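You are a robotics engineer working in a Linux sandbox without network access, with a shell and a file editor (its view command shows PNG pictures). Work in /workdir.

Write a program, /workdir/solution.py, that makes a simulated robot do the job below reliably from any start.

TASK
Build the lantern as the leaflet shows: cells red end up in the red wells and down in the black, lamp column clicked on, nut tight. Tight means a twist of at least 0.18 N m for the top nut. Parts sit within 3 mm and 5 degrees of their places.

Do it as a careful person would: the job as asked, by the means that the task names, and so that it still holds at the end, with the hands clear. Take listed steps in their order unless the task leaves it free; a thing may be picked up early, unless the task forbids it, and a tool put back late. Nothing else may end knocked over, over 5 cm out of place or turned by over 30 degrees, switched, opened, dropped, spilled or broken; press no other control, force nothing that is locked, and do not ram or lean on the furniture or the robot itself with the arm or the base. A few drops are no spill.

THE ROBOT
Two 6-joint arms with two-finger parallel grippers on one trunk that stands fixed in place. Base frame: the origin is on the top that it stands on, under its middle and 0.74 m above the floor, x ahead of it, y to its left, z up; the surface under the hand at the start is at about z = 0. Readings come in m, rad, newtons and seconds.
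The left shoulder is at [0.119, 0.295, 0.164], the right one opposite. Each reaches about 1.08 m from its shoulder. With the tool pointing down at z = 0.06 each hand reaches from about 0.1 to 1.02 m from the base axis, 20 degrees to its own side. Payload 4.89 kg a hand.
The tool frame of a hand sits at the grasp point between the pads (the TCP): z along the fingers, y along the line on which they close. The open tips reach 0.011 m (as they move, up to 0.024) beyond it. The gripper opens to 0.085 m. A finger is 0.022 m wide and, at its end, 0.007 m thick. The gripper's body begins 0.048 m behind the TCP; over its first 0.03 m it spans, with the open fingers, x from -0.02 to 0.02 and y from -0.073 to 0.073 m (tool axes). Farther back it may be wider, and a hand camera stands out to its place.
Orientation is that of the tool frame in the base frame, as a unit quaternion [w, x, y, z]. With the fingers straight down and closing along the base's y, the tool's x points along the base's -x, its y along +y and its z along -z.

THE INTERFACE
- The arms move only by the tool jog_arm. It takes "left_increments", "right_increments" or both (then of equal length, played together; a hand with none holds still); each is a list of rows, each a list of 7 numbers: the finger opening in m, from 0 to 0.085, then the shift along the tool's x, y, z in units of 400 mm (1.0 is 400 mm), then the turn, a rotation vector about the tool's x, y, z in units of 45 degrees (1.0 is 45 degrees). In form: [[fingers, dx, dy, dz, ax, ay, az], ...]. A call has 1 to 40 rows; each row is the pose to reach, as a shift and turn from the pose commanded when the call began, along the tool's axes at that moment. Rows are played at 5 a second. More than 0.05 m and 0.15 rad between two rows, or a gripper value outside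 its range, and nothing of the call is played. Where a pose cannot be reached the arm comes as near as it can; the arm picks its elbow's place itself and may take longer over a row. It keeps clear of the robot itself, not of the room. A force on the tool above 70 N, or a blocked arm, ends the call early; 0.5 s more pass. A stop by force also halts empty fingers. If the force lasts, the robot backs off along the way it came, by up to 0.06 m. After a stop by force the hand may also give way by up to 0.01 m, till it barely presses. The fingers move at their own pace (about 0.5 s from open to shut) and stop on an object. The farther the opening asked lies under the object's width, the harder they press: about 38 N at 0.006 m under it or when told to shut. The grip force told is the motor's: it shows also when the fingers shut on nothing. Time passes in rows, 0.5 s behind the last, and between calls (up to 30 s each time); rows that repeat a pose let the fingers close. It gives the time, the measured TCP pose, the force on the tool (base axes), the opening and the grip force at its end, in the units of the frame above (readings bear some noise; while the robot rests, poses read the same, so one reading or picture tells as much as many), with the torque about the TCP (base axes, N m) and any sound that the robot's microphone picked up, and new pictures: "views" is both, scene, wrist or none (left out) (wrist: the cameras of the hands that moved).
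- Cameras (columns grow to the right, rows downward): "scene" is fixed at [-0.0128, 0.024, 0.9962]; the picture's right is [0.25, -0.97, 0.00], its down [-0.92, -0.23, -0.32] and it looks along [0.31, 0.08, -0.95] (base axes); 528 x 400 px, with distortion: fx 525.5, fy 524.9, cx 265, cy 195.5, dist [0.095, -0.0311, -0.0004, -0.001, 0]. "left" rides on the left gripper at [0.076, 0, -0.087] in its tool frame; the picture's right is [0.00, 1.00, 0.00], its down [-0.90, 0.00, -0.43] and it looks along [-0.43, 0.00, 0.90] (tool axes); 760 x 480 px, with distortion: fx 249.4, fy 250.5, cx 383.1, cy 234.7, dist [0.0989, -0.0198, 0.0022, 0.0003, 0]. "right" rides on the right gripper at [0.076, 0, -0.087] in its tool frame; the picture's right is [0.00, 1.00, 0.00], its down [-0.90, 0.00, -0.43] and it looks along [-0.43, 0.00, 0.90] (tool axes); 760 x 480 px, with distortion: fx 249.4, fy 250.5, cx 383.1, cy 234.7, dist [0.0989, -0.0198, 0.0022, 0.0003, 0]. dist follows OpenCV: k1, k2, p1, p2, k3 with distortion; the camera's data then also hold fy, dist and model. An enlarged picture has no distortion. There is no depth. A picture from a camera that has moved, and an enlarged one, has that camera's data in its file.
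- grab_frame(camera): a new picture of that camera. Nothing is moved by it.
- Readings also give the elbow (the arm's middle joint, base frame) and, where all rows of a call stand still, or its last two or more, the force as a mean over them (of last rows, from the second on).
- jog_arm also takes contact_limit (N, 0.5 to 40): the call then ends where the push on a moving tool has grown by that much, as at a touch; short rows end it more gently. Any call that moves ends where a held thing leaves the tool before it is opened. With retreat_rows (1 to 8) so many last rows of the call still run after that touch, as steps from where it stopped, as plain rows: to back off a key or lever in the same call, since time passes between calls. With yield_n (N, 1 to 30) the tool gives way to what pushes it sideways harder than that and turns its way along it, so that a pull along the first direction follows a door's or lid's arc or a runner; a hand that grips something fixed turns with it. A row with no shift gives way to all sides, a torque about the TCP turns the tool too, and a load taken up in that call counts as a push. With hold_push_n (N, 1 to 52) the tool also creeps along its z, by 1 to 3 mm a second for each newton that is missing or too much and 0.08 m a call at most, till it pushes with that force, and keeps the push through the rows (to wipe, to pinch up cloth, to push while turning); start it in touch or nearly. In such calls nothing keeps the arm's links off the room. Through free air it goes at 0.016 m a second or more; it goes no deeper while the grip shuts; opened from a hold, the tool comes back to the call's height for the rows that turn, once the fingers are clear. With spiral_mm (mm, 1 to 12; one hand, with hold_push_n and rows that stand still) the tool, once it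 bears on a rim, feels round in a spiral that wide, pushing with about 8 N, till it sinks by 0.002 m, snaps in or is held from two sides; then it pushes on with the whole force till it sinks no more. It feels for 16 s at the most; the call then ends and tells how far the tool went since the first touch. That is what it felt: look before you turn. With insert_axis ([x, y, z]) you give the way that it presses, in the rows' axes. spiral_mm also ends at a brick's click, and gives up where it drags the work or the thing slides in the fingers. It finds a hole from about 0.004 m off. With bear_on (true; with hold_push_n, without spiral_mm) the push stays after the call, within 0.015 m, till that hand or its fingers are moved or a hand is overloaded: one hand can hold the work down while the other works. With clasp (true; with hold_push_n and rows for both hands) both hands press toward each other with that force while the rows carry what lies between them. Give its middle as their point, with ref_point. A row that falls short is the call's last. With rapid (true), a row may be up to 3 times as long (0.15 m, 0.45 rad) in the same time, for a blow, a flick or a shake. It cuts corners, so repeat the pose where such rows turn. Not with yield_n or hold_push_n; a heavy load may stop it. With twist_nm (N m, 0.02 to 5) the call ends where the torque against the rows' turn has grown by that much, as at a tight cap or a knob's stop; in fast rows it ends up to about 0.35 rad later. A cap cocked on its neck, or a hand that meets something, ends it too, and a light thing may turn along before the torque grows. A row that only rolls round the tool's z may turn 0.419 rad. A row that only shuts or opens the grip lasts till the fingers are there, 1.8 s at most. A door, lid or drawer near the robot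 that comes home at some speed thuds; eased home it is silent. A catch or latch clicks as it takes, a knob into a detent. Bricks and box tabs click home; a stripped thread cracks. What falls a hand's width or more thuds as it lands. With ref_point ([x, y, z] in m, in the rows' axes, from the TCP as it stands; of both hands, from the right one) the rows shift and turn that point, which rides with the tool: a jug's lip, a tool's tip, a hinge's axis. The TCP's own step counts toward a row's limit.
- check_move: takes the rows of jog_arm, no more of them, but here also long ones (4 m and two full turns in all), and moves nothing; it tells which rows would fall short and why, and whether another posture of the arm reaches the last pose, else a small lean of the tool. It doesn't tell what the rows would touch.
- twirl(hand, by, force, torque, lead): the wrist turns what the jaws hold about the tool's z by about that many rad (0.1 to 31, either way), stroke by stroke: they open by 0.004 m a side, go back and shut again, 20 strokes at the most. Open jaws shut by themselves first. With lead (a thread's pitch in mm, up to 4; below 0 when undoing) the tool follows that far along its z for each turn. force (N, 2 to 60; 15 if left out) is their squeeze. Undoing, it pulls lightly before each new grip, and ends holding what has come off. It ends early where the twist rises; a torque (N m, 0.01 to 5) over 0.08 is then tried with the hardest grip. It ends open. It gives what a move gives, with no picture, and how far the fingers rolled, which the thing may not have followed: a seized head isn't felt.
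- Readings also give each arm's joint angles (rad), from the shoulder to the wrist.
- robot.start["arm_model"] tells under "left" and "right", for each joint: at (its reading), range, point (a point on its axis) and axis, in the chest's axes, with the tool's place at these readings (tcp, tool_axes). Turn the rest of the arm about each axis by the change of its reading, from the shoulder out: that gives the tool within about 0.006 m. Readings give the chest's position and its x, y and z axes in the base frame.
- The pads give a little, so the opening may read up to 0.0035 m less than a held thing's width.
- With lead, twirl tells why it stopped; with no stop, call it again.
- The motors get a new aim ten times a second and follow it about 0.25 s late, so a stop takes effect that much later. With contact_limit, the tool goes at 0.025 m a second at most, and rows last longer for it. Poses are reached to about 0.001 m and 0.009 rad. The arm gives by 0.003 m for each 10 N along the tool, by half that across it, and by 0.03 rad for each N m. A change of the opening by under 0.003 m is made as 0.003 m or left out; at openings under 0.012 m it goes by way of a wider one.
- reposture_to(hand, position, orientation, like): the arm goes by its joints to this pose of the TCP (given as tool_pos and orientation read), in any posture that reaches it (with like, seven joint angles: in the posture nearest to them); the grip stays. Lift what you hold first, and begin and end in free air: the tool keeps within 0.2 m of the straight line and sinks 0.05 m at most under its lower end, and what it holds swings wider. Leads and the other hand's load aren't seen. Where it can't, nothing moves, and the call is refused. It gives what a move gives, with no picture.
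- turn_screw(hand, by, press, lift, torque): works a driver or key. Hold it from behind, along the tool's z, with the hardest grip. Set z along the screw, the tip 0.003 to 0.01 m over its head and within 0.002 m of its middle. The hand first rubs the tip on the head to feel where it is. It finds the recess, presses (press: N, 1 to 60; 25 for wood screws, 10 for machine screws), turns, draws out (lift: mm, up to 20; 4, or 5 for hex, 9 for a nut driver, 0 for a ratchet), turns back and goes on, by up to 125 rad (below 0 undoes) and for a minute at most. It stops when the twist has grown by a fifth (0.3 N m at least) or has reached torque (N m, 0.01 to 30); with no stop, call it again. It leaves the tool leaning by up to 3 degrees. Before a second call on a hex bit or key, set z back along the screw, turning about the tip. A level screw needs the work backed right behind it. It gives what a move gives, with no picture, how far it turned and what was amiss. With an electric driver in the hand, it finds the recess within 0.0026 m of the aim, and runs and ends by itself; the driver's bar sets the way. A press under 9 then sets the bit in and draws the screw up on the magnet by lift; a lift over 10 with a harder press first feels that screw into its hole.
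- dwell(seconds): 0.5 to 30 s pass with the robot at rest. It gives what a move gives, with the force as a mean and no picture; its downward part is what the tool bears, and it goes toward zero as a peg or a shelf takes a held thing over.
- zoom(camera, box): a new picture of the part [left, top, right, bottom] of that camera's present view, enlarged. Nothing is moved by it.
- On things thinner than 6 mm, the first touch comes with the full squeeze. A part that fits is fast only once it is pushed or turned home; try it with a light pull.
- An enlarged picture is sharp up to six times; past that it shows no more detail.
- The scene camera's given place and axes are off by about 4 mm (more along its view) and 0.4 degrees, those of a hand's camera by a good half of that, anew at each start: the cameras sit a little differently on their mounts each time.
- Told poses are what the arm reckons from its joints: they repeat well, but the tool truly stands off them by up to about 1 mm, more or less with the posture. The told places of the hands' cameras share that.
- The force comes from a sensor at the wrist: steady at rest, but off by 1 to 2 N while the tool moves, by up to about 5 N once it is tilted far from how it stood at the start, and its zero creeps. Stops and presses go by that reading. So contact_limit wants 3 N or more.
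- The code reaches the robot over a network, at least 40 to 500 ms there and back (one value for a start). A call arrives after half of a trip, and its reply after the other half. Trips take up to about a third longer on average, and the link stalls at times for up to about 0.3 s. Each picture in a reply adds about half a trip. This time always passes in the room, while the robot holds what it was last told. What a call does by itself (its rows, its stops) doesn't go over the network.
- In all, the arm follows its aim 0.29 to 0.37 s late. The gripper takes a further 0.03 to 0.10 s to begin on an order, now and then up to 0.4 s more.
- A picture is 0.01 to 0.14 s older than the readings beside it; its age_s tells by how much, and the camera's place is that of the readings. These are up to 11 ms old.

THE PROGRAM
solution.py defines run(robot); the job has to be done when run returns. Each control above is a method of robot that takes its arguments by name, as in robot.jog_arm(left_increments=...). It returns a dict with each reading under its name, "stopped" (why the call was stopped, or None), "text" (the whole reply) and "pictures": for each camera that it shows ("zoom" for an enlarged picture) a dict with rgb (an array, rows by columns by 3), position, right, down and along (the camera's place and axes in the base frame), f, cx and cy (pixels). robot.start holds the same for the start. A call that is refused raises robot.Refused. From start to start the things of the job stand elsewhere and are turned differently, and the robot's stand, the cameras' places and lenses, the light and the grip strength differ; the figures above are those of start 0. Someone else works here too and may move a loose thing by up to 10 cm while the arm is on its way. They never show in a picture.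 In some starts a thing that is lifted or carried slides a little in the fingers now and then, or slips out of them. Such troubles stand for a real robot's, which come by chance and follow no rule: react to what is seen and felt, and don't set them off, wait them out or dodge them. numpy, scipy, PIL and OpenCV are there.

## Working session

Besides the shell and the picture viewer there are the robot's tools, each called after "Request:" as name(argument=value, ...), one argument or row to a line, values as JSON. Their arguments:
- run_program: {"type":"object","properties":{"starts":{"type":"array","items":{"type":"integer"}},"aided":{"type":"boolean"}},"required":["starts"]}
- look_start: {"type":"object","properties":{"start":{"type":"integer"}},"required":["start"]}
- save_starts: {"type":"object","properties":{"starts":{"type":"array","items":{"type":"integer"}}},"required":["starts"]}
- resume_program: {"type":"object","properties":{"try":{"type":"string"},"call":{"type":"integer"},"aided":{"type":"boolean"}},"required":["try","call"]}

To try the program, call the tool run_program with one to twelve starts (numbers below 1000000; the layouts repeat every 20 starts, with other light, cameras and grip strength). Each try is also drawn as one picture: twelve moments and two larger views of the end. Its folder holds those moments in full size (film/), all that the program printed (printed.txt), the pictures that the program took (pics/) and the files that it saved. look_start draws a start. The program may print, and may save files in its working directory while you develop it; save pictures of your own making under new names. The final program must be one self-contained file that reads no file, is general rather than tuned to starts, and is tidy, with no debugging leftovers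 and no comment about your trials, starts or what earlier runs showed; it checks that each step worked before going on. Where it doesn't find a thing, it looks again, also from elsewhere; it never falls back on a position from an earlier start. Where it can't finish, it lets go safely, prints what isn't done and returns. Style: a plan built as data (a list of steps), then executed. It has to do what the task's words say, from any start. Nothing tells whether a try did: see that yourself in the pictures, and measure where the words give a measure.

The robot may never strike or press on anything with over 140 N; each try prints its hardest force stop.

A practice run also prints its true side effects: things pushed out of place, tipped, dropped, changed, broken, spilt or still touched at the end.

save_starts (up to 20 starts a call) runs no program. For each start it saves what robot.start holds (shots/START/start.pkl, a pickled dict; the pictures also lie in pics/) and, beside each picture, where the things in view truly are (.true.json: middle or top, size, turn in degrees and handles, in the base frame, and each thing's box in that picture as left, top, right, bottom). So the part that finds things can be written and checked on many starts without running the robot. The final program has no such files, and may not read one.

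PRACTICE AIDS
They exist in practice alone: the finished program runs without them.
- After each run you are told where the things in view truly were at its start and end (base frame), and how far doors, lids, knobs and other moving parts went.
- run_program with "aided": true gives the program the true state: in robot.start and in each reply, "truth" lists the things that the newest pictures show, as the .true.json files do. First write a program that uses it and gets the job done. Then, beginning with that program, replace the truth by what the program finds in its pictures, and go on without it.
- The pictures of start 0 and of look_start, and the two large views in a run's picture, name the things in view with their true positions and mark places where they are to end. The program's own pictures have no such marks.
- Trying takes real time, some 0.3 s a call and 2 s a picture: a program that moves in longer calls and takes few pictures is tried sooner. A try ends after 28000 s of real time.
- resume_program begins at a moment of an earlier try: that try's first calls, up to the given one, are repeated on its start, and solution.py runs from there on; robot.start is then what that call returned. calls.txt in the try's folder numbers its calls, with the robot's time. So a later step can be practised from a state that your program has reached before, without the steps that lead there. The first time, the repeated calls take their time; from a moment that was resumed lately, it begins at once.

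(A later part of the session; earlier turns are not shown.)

```bash
cd /workdir && ls -la . src dev runs && cat src/10_geometry.py src/20_space.py
```

```text
.:
total 10524
drwxr-xr-x  8 agent agent    4096 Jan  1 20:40 .
drwxr-xr-x 22 root  root     4096 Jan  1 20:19 ..
-rw-r--r--  1 agent agent     421 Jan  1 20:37 cal15.pkl
drwxr-xr-x  2 agent agent    4096 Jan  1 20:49 dev
-rw-r--r--  1 agent agent 2325810 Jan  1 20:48 m.png
-rw-r--r--  1 agent agent 2214380 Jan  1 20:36 m0.png
-rw-r--r--  1 agent agent 3971783 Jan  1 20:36 m1.png
-rw-r--r--  1 agent agent 2183000 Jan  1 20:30 m2.png
-rw-r--r--  1 agent agent     533 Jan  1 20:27 mont.py
drwxr-xr-x  2 agent agent    4096 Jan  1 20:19 pics
drwxr-xr-x 18 agent agent    4096 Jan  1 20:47 runs
drwxr-xr-x 22 agent agent    4096 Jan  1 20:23 shots
-rw-r--r--  1 agent agent   29358 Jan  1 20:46 solution.py
drwxr-xr-x  2 agent agent    4096 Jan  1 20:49 src
drwxr-xr-x  3 agent agent    4096 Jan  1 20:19 start0

dev:
total 52
drwxr-xr-x 2 agent agent 4096 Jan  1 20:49 .
drwxr-xr-x 8 agent agent 4096 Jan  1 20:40 ..
-rw-r--r-- 1 agent agent 2831 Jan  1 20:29 base.py
-rw-r--r-- 1 agent agent 1178 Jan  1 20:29 e1.py
-rw-r--r-- 1 agent agent 2811 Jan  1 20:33 e2.py
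-rw-r--r-- 1 agent agent 1772 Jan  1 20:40 e3.py
-rw-r--r-- 1 agent agent 1870 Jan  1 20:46 e4.py
-rw-r--r-- 1 agent agent 2352 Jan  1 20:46 fake.py
-rw-r--r-- 1 agent agent 2759 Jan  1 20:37 m1.py
-rw-r--r-- 1 agent agent 3669 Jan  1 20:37 m2.py
-rw-r--r-- 1 agent agent  661 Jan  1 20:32 t1.py
-rw-r--r-- 1 agent agent  567 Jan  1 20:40 t2.py
-rw-r--r-- 1 agent agent 1652 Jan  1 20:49 t3.py

runs:
total 72
drwxr-xr-x 18 agent agent 4096 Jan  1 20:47 .
drwxr-xr-x  8 agent agent 4096 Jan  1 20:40 ..
drwxr-xr-x  3 agent agent 4096 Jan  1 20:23 002_start12
drwxr-xr-x  4 agent agent 4096 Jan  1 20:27 003_start15
drwxr-xr-x  4 agent agent 4096 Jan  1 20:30 004_start15
drwxr-xr-x  4 agent agent 4096 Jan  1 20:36 005_start15
drwxr-xr-x  4 agent agent 4096 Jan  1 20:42 006_start15
drwxr-xr-x  4 agent agent 4096 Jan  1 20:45 007_start0
drwxr-xr-x  4 agent agent 4096 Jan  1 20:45 007_start14
drwxr-xr-x  4 agent agent 4096 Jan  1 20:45 007_start18
drwxr-xr-x  4 agent agent 4096 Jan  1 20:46 007_start2
drwxr-xr-x  4 agent agent 4096 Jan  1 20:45 007_start4
drwxr-xr-x  4 agent agent 4096 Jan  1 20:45 007_start9
drwxr-xr-x  4 agent agent 4096 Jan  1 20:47 008_start0
drwxr-xr-x  4 agent agent 4096 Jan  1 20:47 008_start14
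drwxr-xr-x  4 agent agent 4096 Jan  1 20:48 008_start18
drwxr-xr-x  4 agent agent 4096 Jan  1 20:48 008_start2
drwxr-xr-x  4 agent agent 4096 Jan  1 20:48 008_start9

src:
total 52
drwxr-xr-x 2 agent agent 4096 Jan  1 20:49 .
drwxr-xr-x 8 agent agent 4096 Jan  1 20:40 ..
-rw-r--r-- 1 agent agent 1967 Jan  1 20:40 10_geometry.py
-rw-r--r-- 1 agent agent 6671 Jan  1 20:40 20_space.py
-rw-r--r-- 1 agent agent 9716 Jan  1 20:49 30_vision.py
-rw-r--r-- 1 agent agent 4839 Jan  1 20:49 35_parts.py
-rw-r--r-- 1 agent agent 9507 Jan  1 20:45 40_arm.py
import itertools
from dataclasses import dataclass, field

import cv2
import numpy as np
from scipy.optimize import least_squares
from scipy.spatial.transform import Rotation

# ---------------------------------------------------------------- geometry

X, Y, UP = np.eye(3)
FINGERS_DOWN = np.diag([-1.0, 1.0, -1.0])
norm = np.linalg.norm


class Trouble(Exception):
    """A step did not work out; it may be tried again."""


def vec(*values):
    return np.array(values, float)


def unit(v):
    return v / norm(v, axis=-1, keepdims=True)


def turn(rotvec):
    return Rotation.from_rotvec(rotvec).as_matrix()


def rotvec_of(matrix):
    return Rotation.from_matrix(matrix).as_rotvec()


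def turn_between(a, b):
    """The shortest turn that takes the unit vector a to b."""
    axis = np.cross(a, b)
    if norm(axis) < 1e-9:
        return np.eye(3) if a @ b > 0 else turn(np.pi * across(a)[0])
    return turn(unit(axis) * np.arctan2(norm(axis), a @ b))


def angle_between(a, b):
    return float(np.degrees(np.arctan2(norm(np.cross(a, b)), a @ b)))


def across(axis):
    """Two unit vectors at right angles to axis and to each other."""
    first = unit(np.cross(Y if abs(axis[1]) < 0.8 else X, axis))
    return first, np.cross(axis, first)


def heading(degrees):
    return vec(np.cos(np.radians(degrees)), np.sin(np.radians(degrees)), 0)


def attitude(facing, lean=0.0):
    """Fingers down, camera facing the given bearing; a lean swings the fingers that way (degrees)."""
    return turn(UP * np.radians(facing)) @ turn(-Y * np.radians(lean)) @ FINGERS_DOWN


@dataclass
class Pose:
    p: np.ndarray
    R: np.ndarray

    def shifted(self, by):
        return Pose(self.p + by, self.R)

    def to_base(self, points):
        return points @ self.R.T + self.p

    def to_local(self, points):
        return (points - self.p) @ self.R

    def turned(self, matrix, about):
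        return Pose(about + matrix @ (self.p - about), matrix @ self.R)


# ---------------------------------------------------------------- the arms' shape and the room around them

UPPER_ARM, FOREARM, WRIST_LINK, HAND_LENGTH = 0.425, 0.392, 0.100, 0.242
SHOULDER_OFFSET, ELBOW_OFFSET, WRIST_OFFSET = 0.138, 0.007, 0.134
JOINTS = [0, 1, 3, 4, 5, 6]
LINK_MARGIN = 0.008
WIDE_OPEN = 0.085


def tip_reach(gap):
    """How far the finger tips stand beyond the TCP at this opening."""
    return np.sqrt(0.057 ** 2 - (gap / 2 - 0.005) ** 2) - 0.0325


def hand_balls(gap):
    """The gripper with its camera as balls (x, y, z, radius) in the tool frame."""
    tip, half = tip_reach(gap), gap / 2
    balls = [(0, 0, -0.115, 0.039), (0.079, 0, -0.099, 0.020), (0.052, 0, -0.115, 0.010), (-0.039, 0, -0.101, 0.025)]
    for s in (-1, 1):
        balls += [(0, s * 0.016, -0.070, 0.022), (0, s * 0.052, -0.070, 0.022),
                  (0, s * (0.036 + half / 2), tip - 0.070, 0.019), (0, s * (half + 0.016), tip - 0.051, 0.016)]
        balls += [(x, s * (half + 0.004), tip - back, 0.0045) for x in (-0.007, 0, 0.007) for back in (0.004, 0.013)]
        balls += [(x, s * (half + 0.006), tip - back, 0.007) for x in (-0.005, 0.005) for back in (0.022, 0.033)]
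    return np.array(balls)


class Kinematics:
    """Closed-form kinematics of one arm, elbow up. All methods work on arrays of postures."""

    def __init__(self, model, chest):
        self.side = np.sign(model["axis"][0][2])
        self.root = vec(*chest) + model["point"][0]
        self.limits = np.array(model["range"])[JOINTS] + [0.05, -0.05]
        self.limits[2, 0], self.limits[4] = 0.3, (0.3, np.pi - 0.3)

    def _axes(self, first_joint):
        c, s = np.cos(self.side * first_joint), np.sin(self.side * first_joint)
        return np.stack([c, s, 0 * c], -1), self.side * np.stack([-s, c, 0 * c], -1)

    def _chain(self, q):
        ahead, inward = self._axes(q[:, 0])

        def pitched(angle):
            return np.sin(angle)[:, None] * ahead + np.cos(angle)[:, None] * UP

        pitch = q[:, 1] + q[:, 2] - q[:, 3] + np.pi / 2
        upper, fore, link = pitched(q[:, 1]), pitched(q[:, 1] + q[:, 2]), pitched(pitch)
        z = np.cos(q[:, 4:5]) * inward + np.sin(q[:, 4:5]) * pitched(pitch + np.pi / 2)
        x = -np.cos(q[:, 5:]) * link - np.sin(self.side * q[:, 5:]) * np.cross(z, link)
        wrist = self.root + UPPER_ARM * upper + FOREARM * fore + WRIST_OFFSET * inward + WRIST_LINK * link
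        return inward, upper, fore, link, wrist, np.stack([x, np.cross(z, x), z], -1)

    def forward(self, q):
        *_, wrist, R = self._chain(q)
        return wrist + HAND_LENGTH * R[:, :, 2], R

    def inverse(self, p, R):
        """The postures for these poses, NaN where one is out of reach or of the joints' ranges."""
        x, z = R[:, :, 0], R[:, :, 2]
        wrist = p - HAND_LENGTH * z - self.root
        with np.errstate(invalid="ignore", divide="ignore"):
            first = self.side * np.arctan2(wrist[:, 1], wrist[:, 0]) - np.arcsin(WRIST_OFFSET / norm(wrist[:, :2], axis=1))
            ahead, inward = self._axes(first)
            pitch = (np.arctan2((z * ahead).sum(1), z[:, 2]) - np.pi / 2 + np.pi / 2) % (2 * np.pi) - np.pi / 2
            link = np.sin(pitch)[:, None] * ahead + np.cos(pitch)[:, None] * UP
            out, high = ((wrist - WRIST_LINK * link) * ahead).sum(1), wrist[:, 2] - WRIST_LINK * link[:, 2]
            elbow = np.arccos((out ** 2 + high ** 2 - UPPER_ARM ** 2 - FOREARM ** 2) / (2 * UPPER_ARM * FOREARM))
            lift = np.arctan2(out, high) - np.arctan2(FOREARM * np.sin(elbow), UPPER_ARM + FOREARM * np.cos(elbow))
            roll = self.side * np.arctan2(-(x * np.cross(z, link)).sum(1), -(x * link).sum(1))
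            bend = np.arccos((z * inward).sum(1))
        q = np.stack([first, lift, elbow, lift + elbow - pitch + np.pi / 2, bend, roll], -1)
        q[~((q >= self.limits[:, 0]) & (q <= self.limits[:, 1])).all(1)] = np.nan
        return q

    def balls(self, q, hand):
        """Balls that cover the arm: those of base and upper arm, of the forearm, and of wrist and hand."""
        inward, upper, fore, link, wrist, R = self._chain(q)

        def row(start, way, places, radius):
            centres = start[:, None] + way[:, None] * np.array(places)[:, None]
            return np.concatenate([centres, np.full(centres.shape[:2] + (1,), radius + LINK_MARGIN)], -1)

        root = np.broadcast_to(self.root, upper.shape)
        elbow = root + UPPER_ARM * upper
        trunk = [row(root, 0 * upper + UP, [-0.085, -0.03, 0.015], 0.062), row(root, inward, [0.08, 0.15], 0.062),
                 row(root + SHOULDER_OFFSET * inward, upper, np.arange(0.08, 0.4, 0.05), 0.052),
                 row(elbow, inward, [0.01, 0.08, 0.15], 0.060)]
        forearm = [row(elbow + ELBOW_OFFSET * inward, fore, np.arange(0.08, 0.38, 0.048), 0.042)]
        held = np.concatenate([np.einsum("nij,mj->nmi", R, hand[:, :3] + HAND_LENGTH * UP) + wrist[:, None],
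                               np.broadcast_to(hand[:, 3:], (len(q), len(hand), 1))], -1)
        end = [row(elbow + FOREARM * fore, inward, [-0.01, 0.04, 0.09], 0.042), row(wrist, link, [-0.12, -0.08, -0.04], 0.042),
               row(wrist, R[:, :, 2], [-0.02, 0.02, 0.06, 0.095], 0.040), held]
        return [np.concatenate(group, 1) for group in (trunk, forearm, end)]


def ball_gaps(a, b):
    """The least gap between two sets of balls, for each posture."""
    square = (a[..., :3] ** 2).sum(-1)[:, :, None] + (b[..., :3] ** 2).sum(-1)[:, None] - 2 * a[..., :3] @ b[..., :3].swapaxes(1, 2)
    return (np.sqrt(np.maximum(square, 0)) - a[:, :, None, 3] - b[:, None, :, 3]).min((1, 2))


MAST = np.array([(*(vec(-0.015, 0, 0.1) + t * vec(-0.135, 0, 0.65)), 0.026) for t in np.linspace(0, 1.2, 30)]
                + [(-0.02, 0, 0.04, 0.062), (0.045, 0, 0.1, 0.035), (-0.11, 0, 0.92, 0.07)])


@dataclass
class Room:
    """What the arms keep clear of: the top, upright cylinders (x, y, radius, height), balls, and the leaflet's faces."""
    posts: np.ndarray
    balls: np.ndarray
    faces: np.ndarray

    def gaps(self, balls):
        centres, radii = balls[..., :3], balls[..., 3]
        free = centres[..., 2]
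        for x, y, radius, height in self.posts:
            aside, above = np.hypot(centres[..., 0] - x, centres[..., 1] - y) - radius, centres[..., 2] - height
            free = np.minimum(free, np.hypot(np.maximum(aside, 0), np.maximum(above, 0)) + np.minimum(np.maximum(aside, above), 0))
        if len(self.faces):
            free = np.minimum(free, (centres @ self.faces[:, :3].T - self.faces[:, 3]).max(-1))
        return np.minimum((free - radii).min(1), ball_gaps(balls, self.balls[None]))
```

```bash
cd /workdir && cat src/30_vision.py src/35_parts.py
```

```text
# ---------------------------------------------------------------- seeing: outlines of round parts fitted to pictures

RED, WHITE, LIGHT = range(3)
CUES = np.array([[1, -1, 0], [0, 0, 1], [0, 1, 0]], np.float32)


@dataclass(frozen=True)
class Ring:
    """A circular edge (mm). sign: the cue is higher inside (1), outside (-1) or on either side (0)."""
    radius: float
    height: float
    cue: int
    sign: int
    arc: str = "all"
    centre: tuple = (0, 0)

    def sample(self, eye, count):
        bearing, half = facing_arc(self.radius, eye[:2] - self.centre)
        middle, span = {"all": (bearing, np.pi), "near": (bearing, half), "far": (bearing + np.pi, np.pi - half)}[self.arc]
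        count = int(round(count * span / np.pi))
        angles = middle + span * (2 * (np.arange(count) + 0.5) / max(count, 1) - 1)
        out = np.stack([np.cos(angles), np.sin(angles), 0 * angles], 1)
        return vec(*self.centre, self.height) + self.radius * out, out, np.cross(UP, out)


@dataclass(frozen=True)
class Wall:
    """The two straight sides of a cylinder (mm) as they stand against the background."""
    radius: float
    low: float
    high: float
    cue: int
    sign: int

    def sample(self, eye, count):
        bearing, half = facing_arc(self.radius, eye[:2])
        seen_length = (self.high - self.low) * self.radius * np.tan(half) / norm(eye - self.high * UP)
        count = int(round(count * min(0.5, seen_length / (2 * np.pi * self.radius))))
        angles = np.repeat([bearing - half, bearing + half], count)
        out = np.stack([np.cos(angles), np.sin(angles), 0 * angles], 1)
        heights = np.tile(np.linspace(self.low, self.high, count), 2)
        return self.radius * out + heights[:, None] * UP, out, 0 * out + UP


@dataclass(frozen=True)
class Border:
    """A straight edge (mm) of a flat face; out points away from the face."""
    start: tuple
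    end: tuple
    out: tuple
    cue: int
    sign: int

    def sample(self, eye, count):
        points = np.linspace(self.start, self.end, count)
        return points, 0 * points + self.out, 0 * points + unit(points[-1] - points[0])


def facing_arc(radius, eye):
    """Bearing and half angle of the side of an upright cylinder that faces the eye."""
    return np.arctan2(eye[1], eye[0]), np.arccos(min(1.0, radius / max(norm(eye), 1e-6)))


@dataclass
class Outline:
    """Points along the visible edges of a thing, with their normals in the picture."""
    points: np.ndarray
    normals: np.ndarray
    cues: np.ndarray
    signs: np.ndarray

    def only(self, chosen):
        return Outline(self.points[chosen], self.normals[chosen], self.cues[chosen], self.signs[chosen])


@dataclass
class Sighting:
    """A fitted pose, and the share of the visible outline that lies on edges in the picture."""
    pose: Pose
    share: float
    marks: tuple = None


class View:
    """An enlarged picture with its camera. screens are balls that may hide things."""

    def __init__(self, picture, mount, screens):
        u, _, v = np.linalg.svd(np.stack([picture["right"], picture["down"], picture["along"]], 1))
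        self.told = Pose(vec(*picture["position"]), u @ v)
        self.camera = self.mounted(mount)
        self.f, self.centre = picture["f"], vec(picture["cx"], picture["cy"])
        self.rgb = picture["rgb"]
        self.size = vec(*self.rgb.shape[1::-1])
        self.cues = cv2.GaussianBlur(self.rgb.astype(np.float32) @ CUES.T, (0, 0), 1.0)
        self.screens = screens

    def mounted(self, mount):
        return Pose(self.told.to_base(mount[:3]), self.told.R @ turn(mount[3:]))

    def project(self, points, camera=None):
        local = (camera or self.camera).to_local(points)
        return local[..., :2] / np.maximum(local[..., 2:], 1e-3) * self.f + self.centre

    def scale(self, point):
        """Pixels to the metre at this point."""
        return self.f / max(self.camera.to_local(point)[2], 0.02)

    def shows(self, points):
        pixels, rays = self.project(points), points - self.camera.p
        inside = ((pixels > 3) & (pixels < self.size - 4)).all(-1)
        offsets = self.screens[:, :3] - self.camera.p
        along = np.clip(unit(rays) @ offsets.T, 0, norm(rays, axis=1)[:, None])
        hidden = (offsets ** 2).sum(1) - 2 * along * (unit(rays) @ offsets.T) + along ** 2 < self.screens[:, 3] ** 2
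        return inside & ~hidden.any(1)

    def read(self, pixels, cues, image=None):
        """Each point's own cue at an array (rows, points, 2) of pixels."""
        values = cv2.remap(self.cues if image is None else image, pixels.astype(np.float32), None, cv2.INTER_LINEAR,
                           borderMode=cv2.BORDER_REPLICATE)
        return values[:, np.arange(len(cues)), cues]

    def outline(self, edges, pose, count):
        eye = pose.to_local(self.camera.p) * 1000
        samples = [edge.sample(eye, count) for edge in edges]
        points, out, along = (np.concatenate(column) / 1000 for column in zip(*samples))
        counts = [len(sample[0]) for sample in samples]
        pixels = self.project(pose.to_base(points))
        tangent = self.project(pose.to_base(points + 0.1 * along)) - pixels
        normals = unit(tangent[:, ::-1] * [1, -1] + 1e-9)
        normals *= np.sign(((self.project(pose.to_base(points + 0.1 * out)) - pixels) * normals).sum(1))[:, None]
        whole = Outline(points, normals, np.repeat([e.cue for e in edges], counts), np.repeat([e.sign for e in edges], counts))
        return whole.only(self.shows(pose.to_base(points))), len(points)

    def search(self, edges, poses, shifts, grain):
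        """Tries every pose with every shift. Gives (score, pose) with the best shift of each pose, best first."""
        found = []
        probe = max(1.5, 0.8 * grain * self.scale(poses[len(poses) // 2].p))
        smooth = cv2.GaussianBlur(self.cues, (0, 0), 0.4 * probe)
        for pose in poses:
            outline, total = self.outline(edges, pose, 24)
            outline = outline.only(outline.signs != 0)
            if len(outline.points) < 0.3 * total:
                continue
            pixels = self.project((pose.to_base(outline.points) + shifts[:, None]).astype(np.float32))
            inner, outer = (self.read(pixels + s * probe * outline.normals, outline.cues, smooth) for s in (-1, 1))
            contrast = (inner - outer) * outline.signs
            scores = (contrast / (abs(contrast) + 8)).sum(1) / (0.75 * len(outline.points) + 0.25 * total)
            found.append((float(scores.max()), pose.shifted(shifts[scores.argmax()])))
        return sorted(found, key=lambda item: -item[0])

    def marks(self, edges, pose, reach):
        """Looks for the edges within reach (pixels) of the outline. Gives the outline, where they are, and how many were sought."""
        outline, total = self.outline(edges, pose, 72)
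        sought = max(len(outline.points), 0.3 * total)
        if not len(outline.points):
            return outline, np.zeros((0, 2)), sought
        pixels = self.project(pose.to_base(outline.points))
        steps = np.arange(-np.ceil(reach) - 1, np.ceil(reach) + 1.1, 0.5)
        values = self.read(pixels + steps[:, None, None] * outline.normals, outline.cues)
        slope = values[:-4] - values[4:]
        slope = np.where(outline.signs == 0, abs(slope), slope * outline.signs)
        offsets = steps[2:-2]
        peak = (slope * np.exp(-0.5 * (offsets / reach) ** 2)[:, None]).argmax(0)
        peak = np.clip(peak, 1, len(offsets) - 2)
        before, top, after = (slope[peak + k, np.arange(len(peak))] for k in (-1, 0, 1))
        fine = offsets[peak] + 0.5 * np.clip(0.5 * (before - after) / np.minimum(before - 2 * top + after, -1e-3), -1, 1)
        clear = top > 3.5
        return outline.only(clear), (pixels + fine[:, None] * outline.normals)[clear], sought

    def misfit(self, outline, marks, pose, camera=None):
        return ((self.project(pose.to_base(outline.points), camera) - marks) * outline.normals).sum(1)

    def fit(self, edges, pose, slack, expected=None):
        """Fits the outline from a pose that is about 1.5 mm off at most.

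        slack tells how far the thing may be from the expected pose: along, then about, the axes of that pose.
        """
        expected, scale = expected or pose, self.scale(pose.p)
        pivot = vec(0, 0, max(getattr(edge, "height", 0) for edge in edges) / 1000)

        def posed(x):
            R = expected.R @ turn(x[3:])
            return Pose(expected.to_base(pivot + x[:3]) - R @ pivot, R)

        x = np.r_[expected.to_local(pose.to_base(pivot)) - pivot, rotvec_of(expected.R.T @ pose.R)]
        for reach in (0.002, 0.0012, 0.0008, 0.0006):
            reach = max(2.5, reach * scale)
            outline, marks, sought = self.marks(edges, posed(x), reach)
            if len(marks) < 12:
                return Sighting(pose, 0.0)
            soft = reach / 4
            x = least_squares(lambda y: np.r_[soften(self.misfit(outline, marks, posed(y)) / soft) * 0.3, y / slack],
                              x, x_scale=[1e-3] * 3 + [1e-2] * 3, max_nfev=12).x
        near = abs(self.misfit(outline, marks, posed(x))) < max(1.0, 0.0003 * scale)
        return Sighting(posed(x), near.sum() / sought, (outline.only(near), marks[near]))


def soften(errors):
    """Errors whose squares grow only slowly beyond 1, so that stray edges count little."""
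    return np.sign(errors) * np.sqrt(np.log1p(errors ** 2))


def grid(axes, reach, grain):
    """Shifts along the given axes, up to reach either way."""
    steps = np.arange(-round(reach / grain), round(reach / grain) + 1) * grain
    return np.array(list(itertools.product(steps, repeat=len(axes)))) @ np.array(axes)


# ---------------------------------------------------------------- the parts (shapes in mm, places in m)

TRAY_FLOOR = 0.006
ROD_TOP = 0.181
WELL_CIRCLE, WELL_TOP = 29.1, 36.0
PAD_INSET = 0.006


@dataclass(frozen=True)
class Part:
    """A round part, with its origin in the middle of its foot and z along its axis."""
    name: str
    tiers: tuple            # cylinders (radius, low, high) that cover it
    edges: tuple
    width: float = 0.0      # where it is gripped: how wide,
    grip: float = 0.0       # how high above its foot,
    lean: float = 0.0       # and how far the hand leans to keep clear of the rod (degrees)
    seat: float = 0.0       # height of its foot in the finished lantern
    mouth: float = 0.0      # height of its bore's lower end above its foot

    @property
    def radius(self):
        return max(tier[0] for tier in self.tiers) / 1000

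    @property
    def height(self):
        return max(tier[2] for tier in self.tiers) / 1000

    def balls(self, pose):
        balls = []
        for radius, low, high in np.array(self.tiers) / 1000:
            size = min(radius, (high - low) / 2, 0.012)
            count = int(np.ceil(2 * np.pi * (radius - size) / size / 1.2)) or 1
            for z in np.linspace(low + size, high - size, int(np.ceil((high - low) / size)) - 1):
                balls += [(*pose.to_base((radius - size) * heading(360 * k / count) + z * UP), size) for k in range(count)]
        return np.array(balls)

    def posts(self, pose):
        """Upright cylinders (x, y, radius, height) that cover it."""
        if pose.R[2, 2] > 0.98:
            return [(*pose.p[:2], radius / 1000, pose.p[2] + high / 1000) for radius, _, high in self.tiers]
        return [(x, y, size, z + size) for x, y, z, size in self.balls(pose)]


def silhouette(radius, low, high, cue, sign):
    return Ring(radius, high, cue, sign, "far"), Wall(radius, low + 1, high - 1, cue, sign), Ring(radius, low, cue, sign, "near")


RED_RIMS = tuple(Ring(17.1, WELL_TOP, RED, 1, centre=(s * WELL_CIRCLE, 0)) for s in (1, -1))
BASE_ROUND = silhouette(56, 2, 34, RED, -1) + (Ring(49.5, 41, LIGHT, -1), Ring(49.5, 41, RED, 1))
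BASE = Part("base", ((56, 0, 41), (3, 0, 181)), BASE_ROUND + RED_RIMS)
CELL = Part("cell", ((13, 0, 50),),
            silhouette(13, 31, 48, RED, 1) + (Ring(10.5, 48.5, RED, -1), Ring(10.5, 48.5, WHITE, 1), Wall(13, 2, 29, LIGHT, -1)),
            width=0.026, grip=0.0425, lean=25, seat=0.006)
COVER = Part("cover", ((56, 0, 34), (33, 34, 40), (16, 34, 52)),
             silhouette(56, 0, 34, RED, -1) + (Ring(56, 34, LIGHT, 1, "near"), Ring(33, 40, LIGHT, 1, "near"), Ring(31, 40, LIGHT, -1, "far"),
                                               Ring(16, 52, LIGHT, 1, "near"), Ring(4.7, 52, LIGHT, -1)),
             width=0.032, grip=0.0475, lean=35, seat=0.034, mouth=0.031)
COLUMN = Part("lamp column", ((11, 0, 40),), (Ring(10.5, 40, WHITE, 1), Ring(3.7, 40, WHITE, -1)),
              width=0.021, grip=0.033, lean=30, seat=0.086)
REFLECTOR = Part("reflector", ((20, 0, 16),), (Ring(20, 16, WHITE, 1), Ring(3.7, 16, WHITE, -1)),
                 width=0.040, grip=0.0145, seat=0.126)
GLOBE = Part("globe", ((29, 0, 75),), (Ring(28.8, 75, WHITE, 1), Ring(26.1, 75, WHITE, -1)),
             width=0.0575, grip=0.063, seat=0.068)
HOOD = Part("hood", ((48, 0, 16), (15, 14, 31)),
            silhouette(48, 6, 8, RED, -1) + (Ring(15, 31, LIGHT, 1, "near"), Ring(4.7, 31, LIGHT, -1)),
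            width=0.030, grip=0.025, seat=0.137, mouth=0.006)
NUT = Part("nut", ((15, 0, 15),), silhouette(14.6, 0, 15, RED, 1) + (Ring(14.6, 15, RED, 1, "near"), Ring(4.2, 15, RED, -1)),
           width=0.0295, grip=0.010, seat=0.168)

LEAFLET_SIZE = vec(0.193, 0.420, 0.265)
LEAFLET_SLOPE = 0.51
LEAFLET_EDGES = (Border((0, -205, 2), (0, 205, 2), (-1, 0, 0), WHITE, 1),
                 *(Border((5, s * 210, 10), (180 * LEAFLET_SLOPE, s * 210, 180), (0, s, 0), WHITE, 1) for s in (1, -1)))


def upright(x, y, z, yaw=0.0):
    return Pose(vec(x, y, z), turn(UP * yaw))


def scan(view, edges, floor, most, attitudes=(np.eye(3),)):
    """The likeliest poses of a thing anywhere in a picture, as (score, pose); floor is the height of its origin."""
    grain = max(0.0015, 1.5 / view.scale(view.camera.p * [1, 1, 0]))
    tile = grid([X, Y], 13 * grain, grain)
    middles = grid([X, Y], 0.8, 27 * grain) + vec(0.35, 0, floor)
    middles = middles[(middles[:, 0] > -0.1) & (middles[:, 0] < 0.8)]
    pixels = view.project(middles + 0.02 * UP)
    middles = middles[((pixels > -30) & (pixels < view.size + 30)).all(1)]
    best = []
    for score, pose in view.search(edges, [Pose(p, R) for p in middles for R in attitudes], tile, grain):
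        if len(best) < most and all(norm(pose.p - other.p) > 0.015 for _, other in best):
            best.append((score, pose))
    return best
```

```bash
cd /workdir && cat src/40_arm.py dev/e4.py
```

```text
# ---------------------------------------------------------------- one arm: moving, gripping, looking

CAMERA_PLACE = vec(0.076, 0, -0.087)
CAMERA_AXES = np.array([[0, -0.903, -0.43], [1, 0, 0], [0, -0.43, 0.903]])
PARKED = vec(0.35, -0.2, 0.95, 0.75, np.pi / 2, 0.35)
TRAVEL_MARGIN = 0.012


class Lost(Trouble):
    """The hand no longer holds its load."""


class Arm:
    def __init__(self, bench, name):
        self.bench, self.robot, self.name = bench, bench.robot, name
        start = self.robot.start
        self.kinematics = Kinematics(start["arm_model"][name], start["chest position"])
        self.lens = start["pictures"][name]
        self.mount = np.zeros(6)
        self.level = 0.0
        self.opening = WIDE_OPEN
        self.load = None
        self.grasp = None
        self.parked = False
        self.take_readings(start)

    def take_readings(self, reply):
        w, x, y, z = reply[self.name + "_orientation"]
        self.pose = Pose(vec(*reply[self.name + "_tool_pos"]), Rotation.from_quat([x, y, z, w]).as_matrix())
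        self.posture = vec(*reply[self.name + "_joint angles"])[JOINTS]
        self.gap = reply[self.name + "_finger_gap"]
        self.force = vec(*reply[self.name + "_contact_force"])
        self.torque = vec(*reply[self.name + "_torque"])
        if self.load:
            self.load.pose = Pose(self.pose.to_base(self.grasp.p), self.pose.R @ self.grasp.R)
        return reply

    # ---- where the arm can go

    def hand(self):
        """Balls in the tool frame that cover the hand and its load."""
        balls = hand_balls(self.gap)
        return np.vstack([balls, self.load.part.balls(self.grasp)]) if self.load else balls

    def body(self):
        return np.concatenate(self.kinematics.balls(self.posture[None], self.hand()), 1)[0]

    def solve(self, poses):
        return self.kinematics.inverse(np.array([pose.p for pose in poses]), np.array([pose.R for pose in poses]))

    def clearance(self, postures, room, hand=None):
        """The arm's least distance from the room and from itself in each posture; -1 where there is no posture."""
        gaps, real = np.full(len(postures), -1.0), ~np.isnan(postures).any(1)
        if real.any():
            trunk, forearm, end = self.kinematics.balls(postures[real], self.hand() if hand is None else hand)
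            moving = np.concatenate([trunk[:, 3:], forearm, end], 1)
            gaps[real] = np.min([room.gaps(moving), ball_gaps(end, trunk), ball_gaps(end[:, 9:], forearm)], 0)
        return gaps

    def ease(self, postures):
        """How far the postures are from the joints' limits (rad); -1 where there is no posture."""
        limits = self.kinematics.limits
        return np.nan_to_num(np.minimum(postures - limits[:, 0], limits[:, 1] - postures).min(1), nan=-1)

    def stretch(self, a, b, straight):
        """Closely spaced postures from a to b: in step by the joints, or with the tool on a straight line."""
        (start, end), _ = self.kinematics.forward(np.array([a, b]))
        share = np.linspace(0, 1, 2 + int(max(norm(end - start) / 0.008, abs(b - a).max() / 0.03)))[:, None]
        postures = a + share * (b - a)
        if straight:
            postures = self.kinematics.inverse(start + share * (end - start), self.kinematics.forward(postures)[1])
        return postures if abs(np.diff(postures, axis=0)).max() < 0.15 else None

    def detours(self, goal):
        """Lists of poses to go by, the lowest and shortest first."""
        yield []
        here = self.pose
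        for height in max(here.p[2], goal.p[2]) + vec(0, 0.03, 0.06, 0.1, 0.15, 0.22):
            above = [Pose(vec(*pose.p[:2], height), pose.R) for pose in (here, goal)]
            yield above
            yield above[:1]
            yield above[1:]
        chance = np.random.default_rng(0)
        for _ in range(250):
            ends = [pose.shifted(chance.uniform(0, 0.15) * unit(UP - chance.uniform(0, 3) * pose.R[:, 2])) for pose in (here, goal)]
            middle = Pose(chance.uniform([0.25, -0.4, 0.22], [0.5, 0.4, 0.5]), attitude(chance.uniform(-180, 180)))
            yield [via for via in (ends[0], middle, ends[1]) if chance.random() < 0.75]

    def route(self, goal):
        room = self.bench.room(self)
        last = self.solve([goal])
        least = min(TRAVEL_MARGIN, self.clearance(np.vstack([self.posture, last]), room).min() - 0.001)
        if np.isnan(last).any() or self.clearance(last, room)[0] < 0:
            raise Trouble(f"the {self.name} arm has no room where it should go")
        for vias in self.detours(goal):
            stops = np.vstack([self.posture, self.solve(vias + [goal])])
            if self.clearance(stops, room).min() < least:
                continue
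            legs = []
            for a, b in zip(stops, stops[1:]):
                ways = (self.stretch(a, b, straight) for straight in (True, False))
                legs.append(next((w for w in ways if w is not None and self.clearance(w, room).min() >= least), None))
                if legs[-1] is None:
                    break
            else:
                return [[Pose(p, R) for p, R in zip(*self.kinematics.forward(leg[1:]))] for leg in legs]
        raise Trouble(f"the {self.name} arm finds no free way")

    # ---- moving

    def jog(self, poses, **options):
        rows = [[self.opening, *(self.pose.to_local(pose.p) / 0.4), *(rotvec_of(self.pose.R.T @ pose.R) / (np.pi / 4))]
                for pose in poses]
        reply = self.robot.jog_arm(**{self.name + "_increments": np.array(rows).tolist()}, **options)
        self.take_readings(reply)
        if self.load and self.gap < self.load.part.width - 0.006:
            self.bench.mislay(self)
            raise Lost(f"the {self.name} hand lost its load")
        return reply

    def follow(self, legs):
        """Goes along legs of closely spaced poses, in rows as long as suits the load."""
        stride, swing = (0.026, 0.10) if self.load else (0.044, 0.13)
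        rows = [self.pose]
        for leg in legs:
            for pose, following in zip(leg, leg[1:]):
                if norm(following.p - rows[-1].p) > stride or norm(rotvec_of(rows[-1].R.T @ following.R)) > swing:
                    rows.append(pose)
            rows += [leg[-1]] * (1 if leg is legs[-1] else 2)
        rows = rows[1:]
        while rows:
            count = 1
            while count < min(40, len(rows)) and norm(rotvec_of(self.pose.R.T @ rows[count].R)) < 2.9:
                count += 1
            reply = self.jog(rows[:count])
            if reply["stopped"] or norm(self.pose.p - rows[count - 1].p) > 0.005:
                raise Trouble(f"the {self.name} arm was held up on its way: {reply['stopped']}")
            rows = rows[count:]

    def travel(self, goal):
        self.parked = False
        legs = self.route(goal)
        self.follow(legs)

    def park(self):
        if not self.parked:
            (p,), (R,) = self.kinematics.forward(PARKED[None])
            self.travel(Pose(p, R))
            self.parked = True

    def line(self, goal, stride=0.025, **options):
        """Goes straight to a pose close by. Tells whether it got there without being stopped."""
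        start, spin = self.pose, rotvec_of(goal.R @ self.pose.R.T)
        count = int(np.clip(np.ceil(max(norm(goal.p - start.p) / stride, norm(spin) / 0.08)), 1, 40))
        rows = [Pose(start.p + share * (goal.p - start.p), turn(share * spin) @ start.R) for share in np.arange(1, count + 1) / count]
        self.reply = self.jog(rows, **options)
        return not self.reply["stopped"]

    def settle(self, goal, within=0.00025):
        """Works off the play in the joints by small corrections."""
        for _ in range(5):
            if norm((goal.p - self.pose.p) * [1, 1, 0.4]) < within and norm(rotvec_of(goal.R @ self.pose.R.T)) < 0.005:
                return
            if not self.line(goal):
                raise Trouble(f"the {self.name} hand met something")

    def set_fingers(self, opening):
        self.opening = float(np.clip(opening, 0, WIDE_OPEN))
        self.jog([self.pose] * 2)

    # ---- looking

    def look(self, point, radius):
        """An enlarged picture that holds the ball of this radius round the point."""
        lens, size = self.lens, vec(*self.lens["rgb"].shape[1::-1])
        corners = (self.pose.to_local(point + radius * np.vstack([np.eye(3), -np.eye(3)])) - CAMERA_PLACE) @ CAMERA_AXES
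        flat = corners[:, :2] / np.maximum(corners[:, 2:], 0.02)
        square = np.minimum((flat ** 2).sum(1, keepdims=True), 3)
        pixels = flat * (1 + lens["dist"][0] * square + lens["dist"][1] * square ** 2) * lens["f"] + [lens["cx"], lens["cy"]]
        low, high = pixels.min(0), pixels.max(0)
        half = size / 2 * np.clip(((high - low) / size).max(), 1 / 6, 0.99)
        middle = np.clip((low + high) / 2, half, size - half)
        reply = self.robot.zoom(camera=self.name, box=[*(middle - half).tolist(), *(middle + half).tolist()])
        own = hand_balls(self.gap)[4:]
        return View(reply["pictures"]["zoom"], self.mount, np.c_[self.pose.to_base(own[:, :3]), own[:, 3]])


def viewpoint(target, facing, lean, distance, slope):
    """The tool pose whose camera sees the target from this distance, along a line this many degrees off the vertical."""
    R = attitude(facing, lean)
    sight = np.sin(np.radians(slope)) * heading(facing) - np.cos(np.radians(slope)) * UP
    return Pose(target - distance * sight - R @ CAMERA_PLACE, R)


import pickle,time,builtins
LOG=open('log.txt','w')
def print(*a): builtins.print(*a,file=LOG,flush=True)
np.set_printoptions(precision=4,suppress=True,linewidth=200)
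class Bench:
    def __init__(s,robot):
        s.robot=robot; s.arms=[Arm(s,n) for n in('left','right')]
        s.T=robot.start['truth']
        s.base=[t for t in s.T if t['name']=='lantern base']
    def room(s,arm):
        other=[a for a in s.arms if a is not arm][0]
        return Room(np.array([[0.3,0,0.2,0.19],[0.6,0.1,0.1,0.27],[0.6,-0.1,0.1,0.27]]),np.vstack([MAST,other.body()]),np.zeros((0,4)))
def run(robot):
    b=Bench(robot);D=[]
    def keep(tag,a,v):
        D.append(dict(tag=tag,hand=a.name,pose=(a.pose.p,a.pose.R),gap=a.gap,screens=v.screens,pic=dict(rgb=v.rgb,position=v.told.p,right=v.told.R[:,0],down=v.told.R[:,1],along=v.told.R[:,2],f=v.f,cx=v.centre[0],cy=v.centre[1])))
    for a in b.arms: a.line(a.pose.shifted(UP*(0.38-a.pose.p[2])),0.04)
    for a in sorted(b.arms,key=lambda a:-abs(a.pose.p[1])):
        t=time.time();a.park();print(a.name,a.pose.p,a.posture,time.time()-t)
    T={}
    for a in b.arms:
        s=-a.kinematics.side
        keep('survey',a,a.look(vec(0.31,s*0.2,0.03),0.22))
        keep('wide',a,a.look(vec(0.40,s*0.05,0.03),0.36))
        for t in robot.grab_frame(camera=a.name)['truth']: T[(t['name'],tuple(t['centre']))]=t
    T=list(T.values())
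    base=vec(*[t for t in T if t['name']=='lantern base'][0]['centre'][:2],0.036)
    for a in b.arms:
        s=a.kinematics.side
        for f,l,d,sl in [(0,-20,0.31,-5),(s*90,20,0.31,25),(s*160,0,0.3,5),(-s*80,10,0.3,15),(0,0,0.42,20)]:
            try:
                t=time.time();a.travel(viewpoint(base,f,l,d,sl));keep('base',a,a.look(base,0.065));print(a.name,f,time.time()-t)
            except Trouble as e: print(a.name,f,e)
        a.park()
    pickle.dump((D,T),open('D.pkl','wb'))
```

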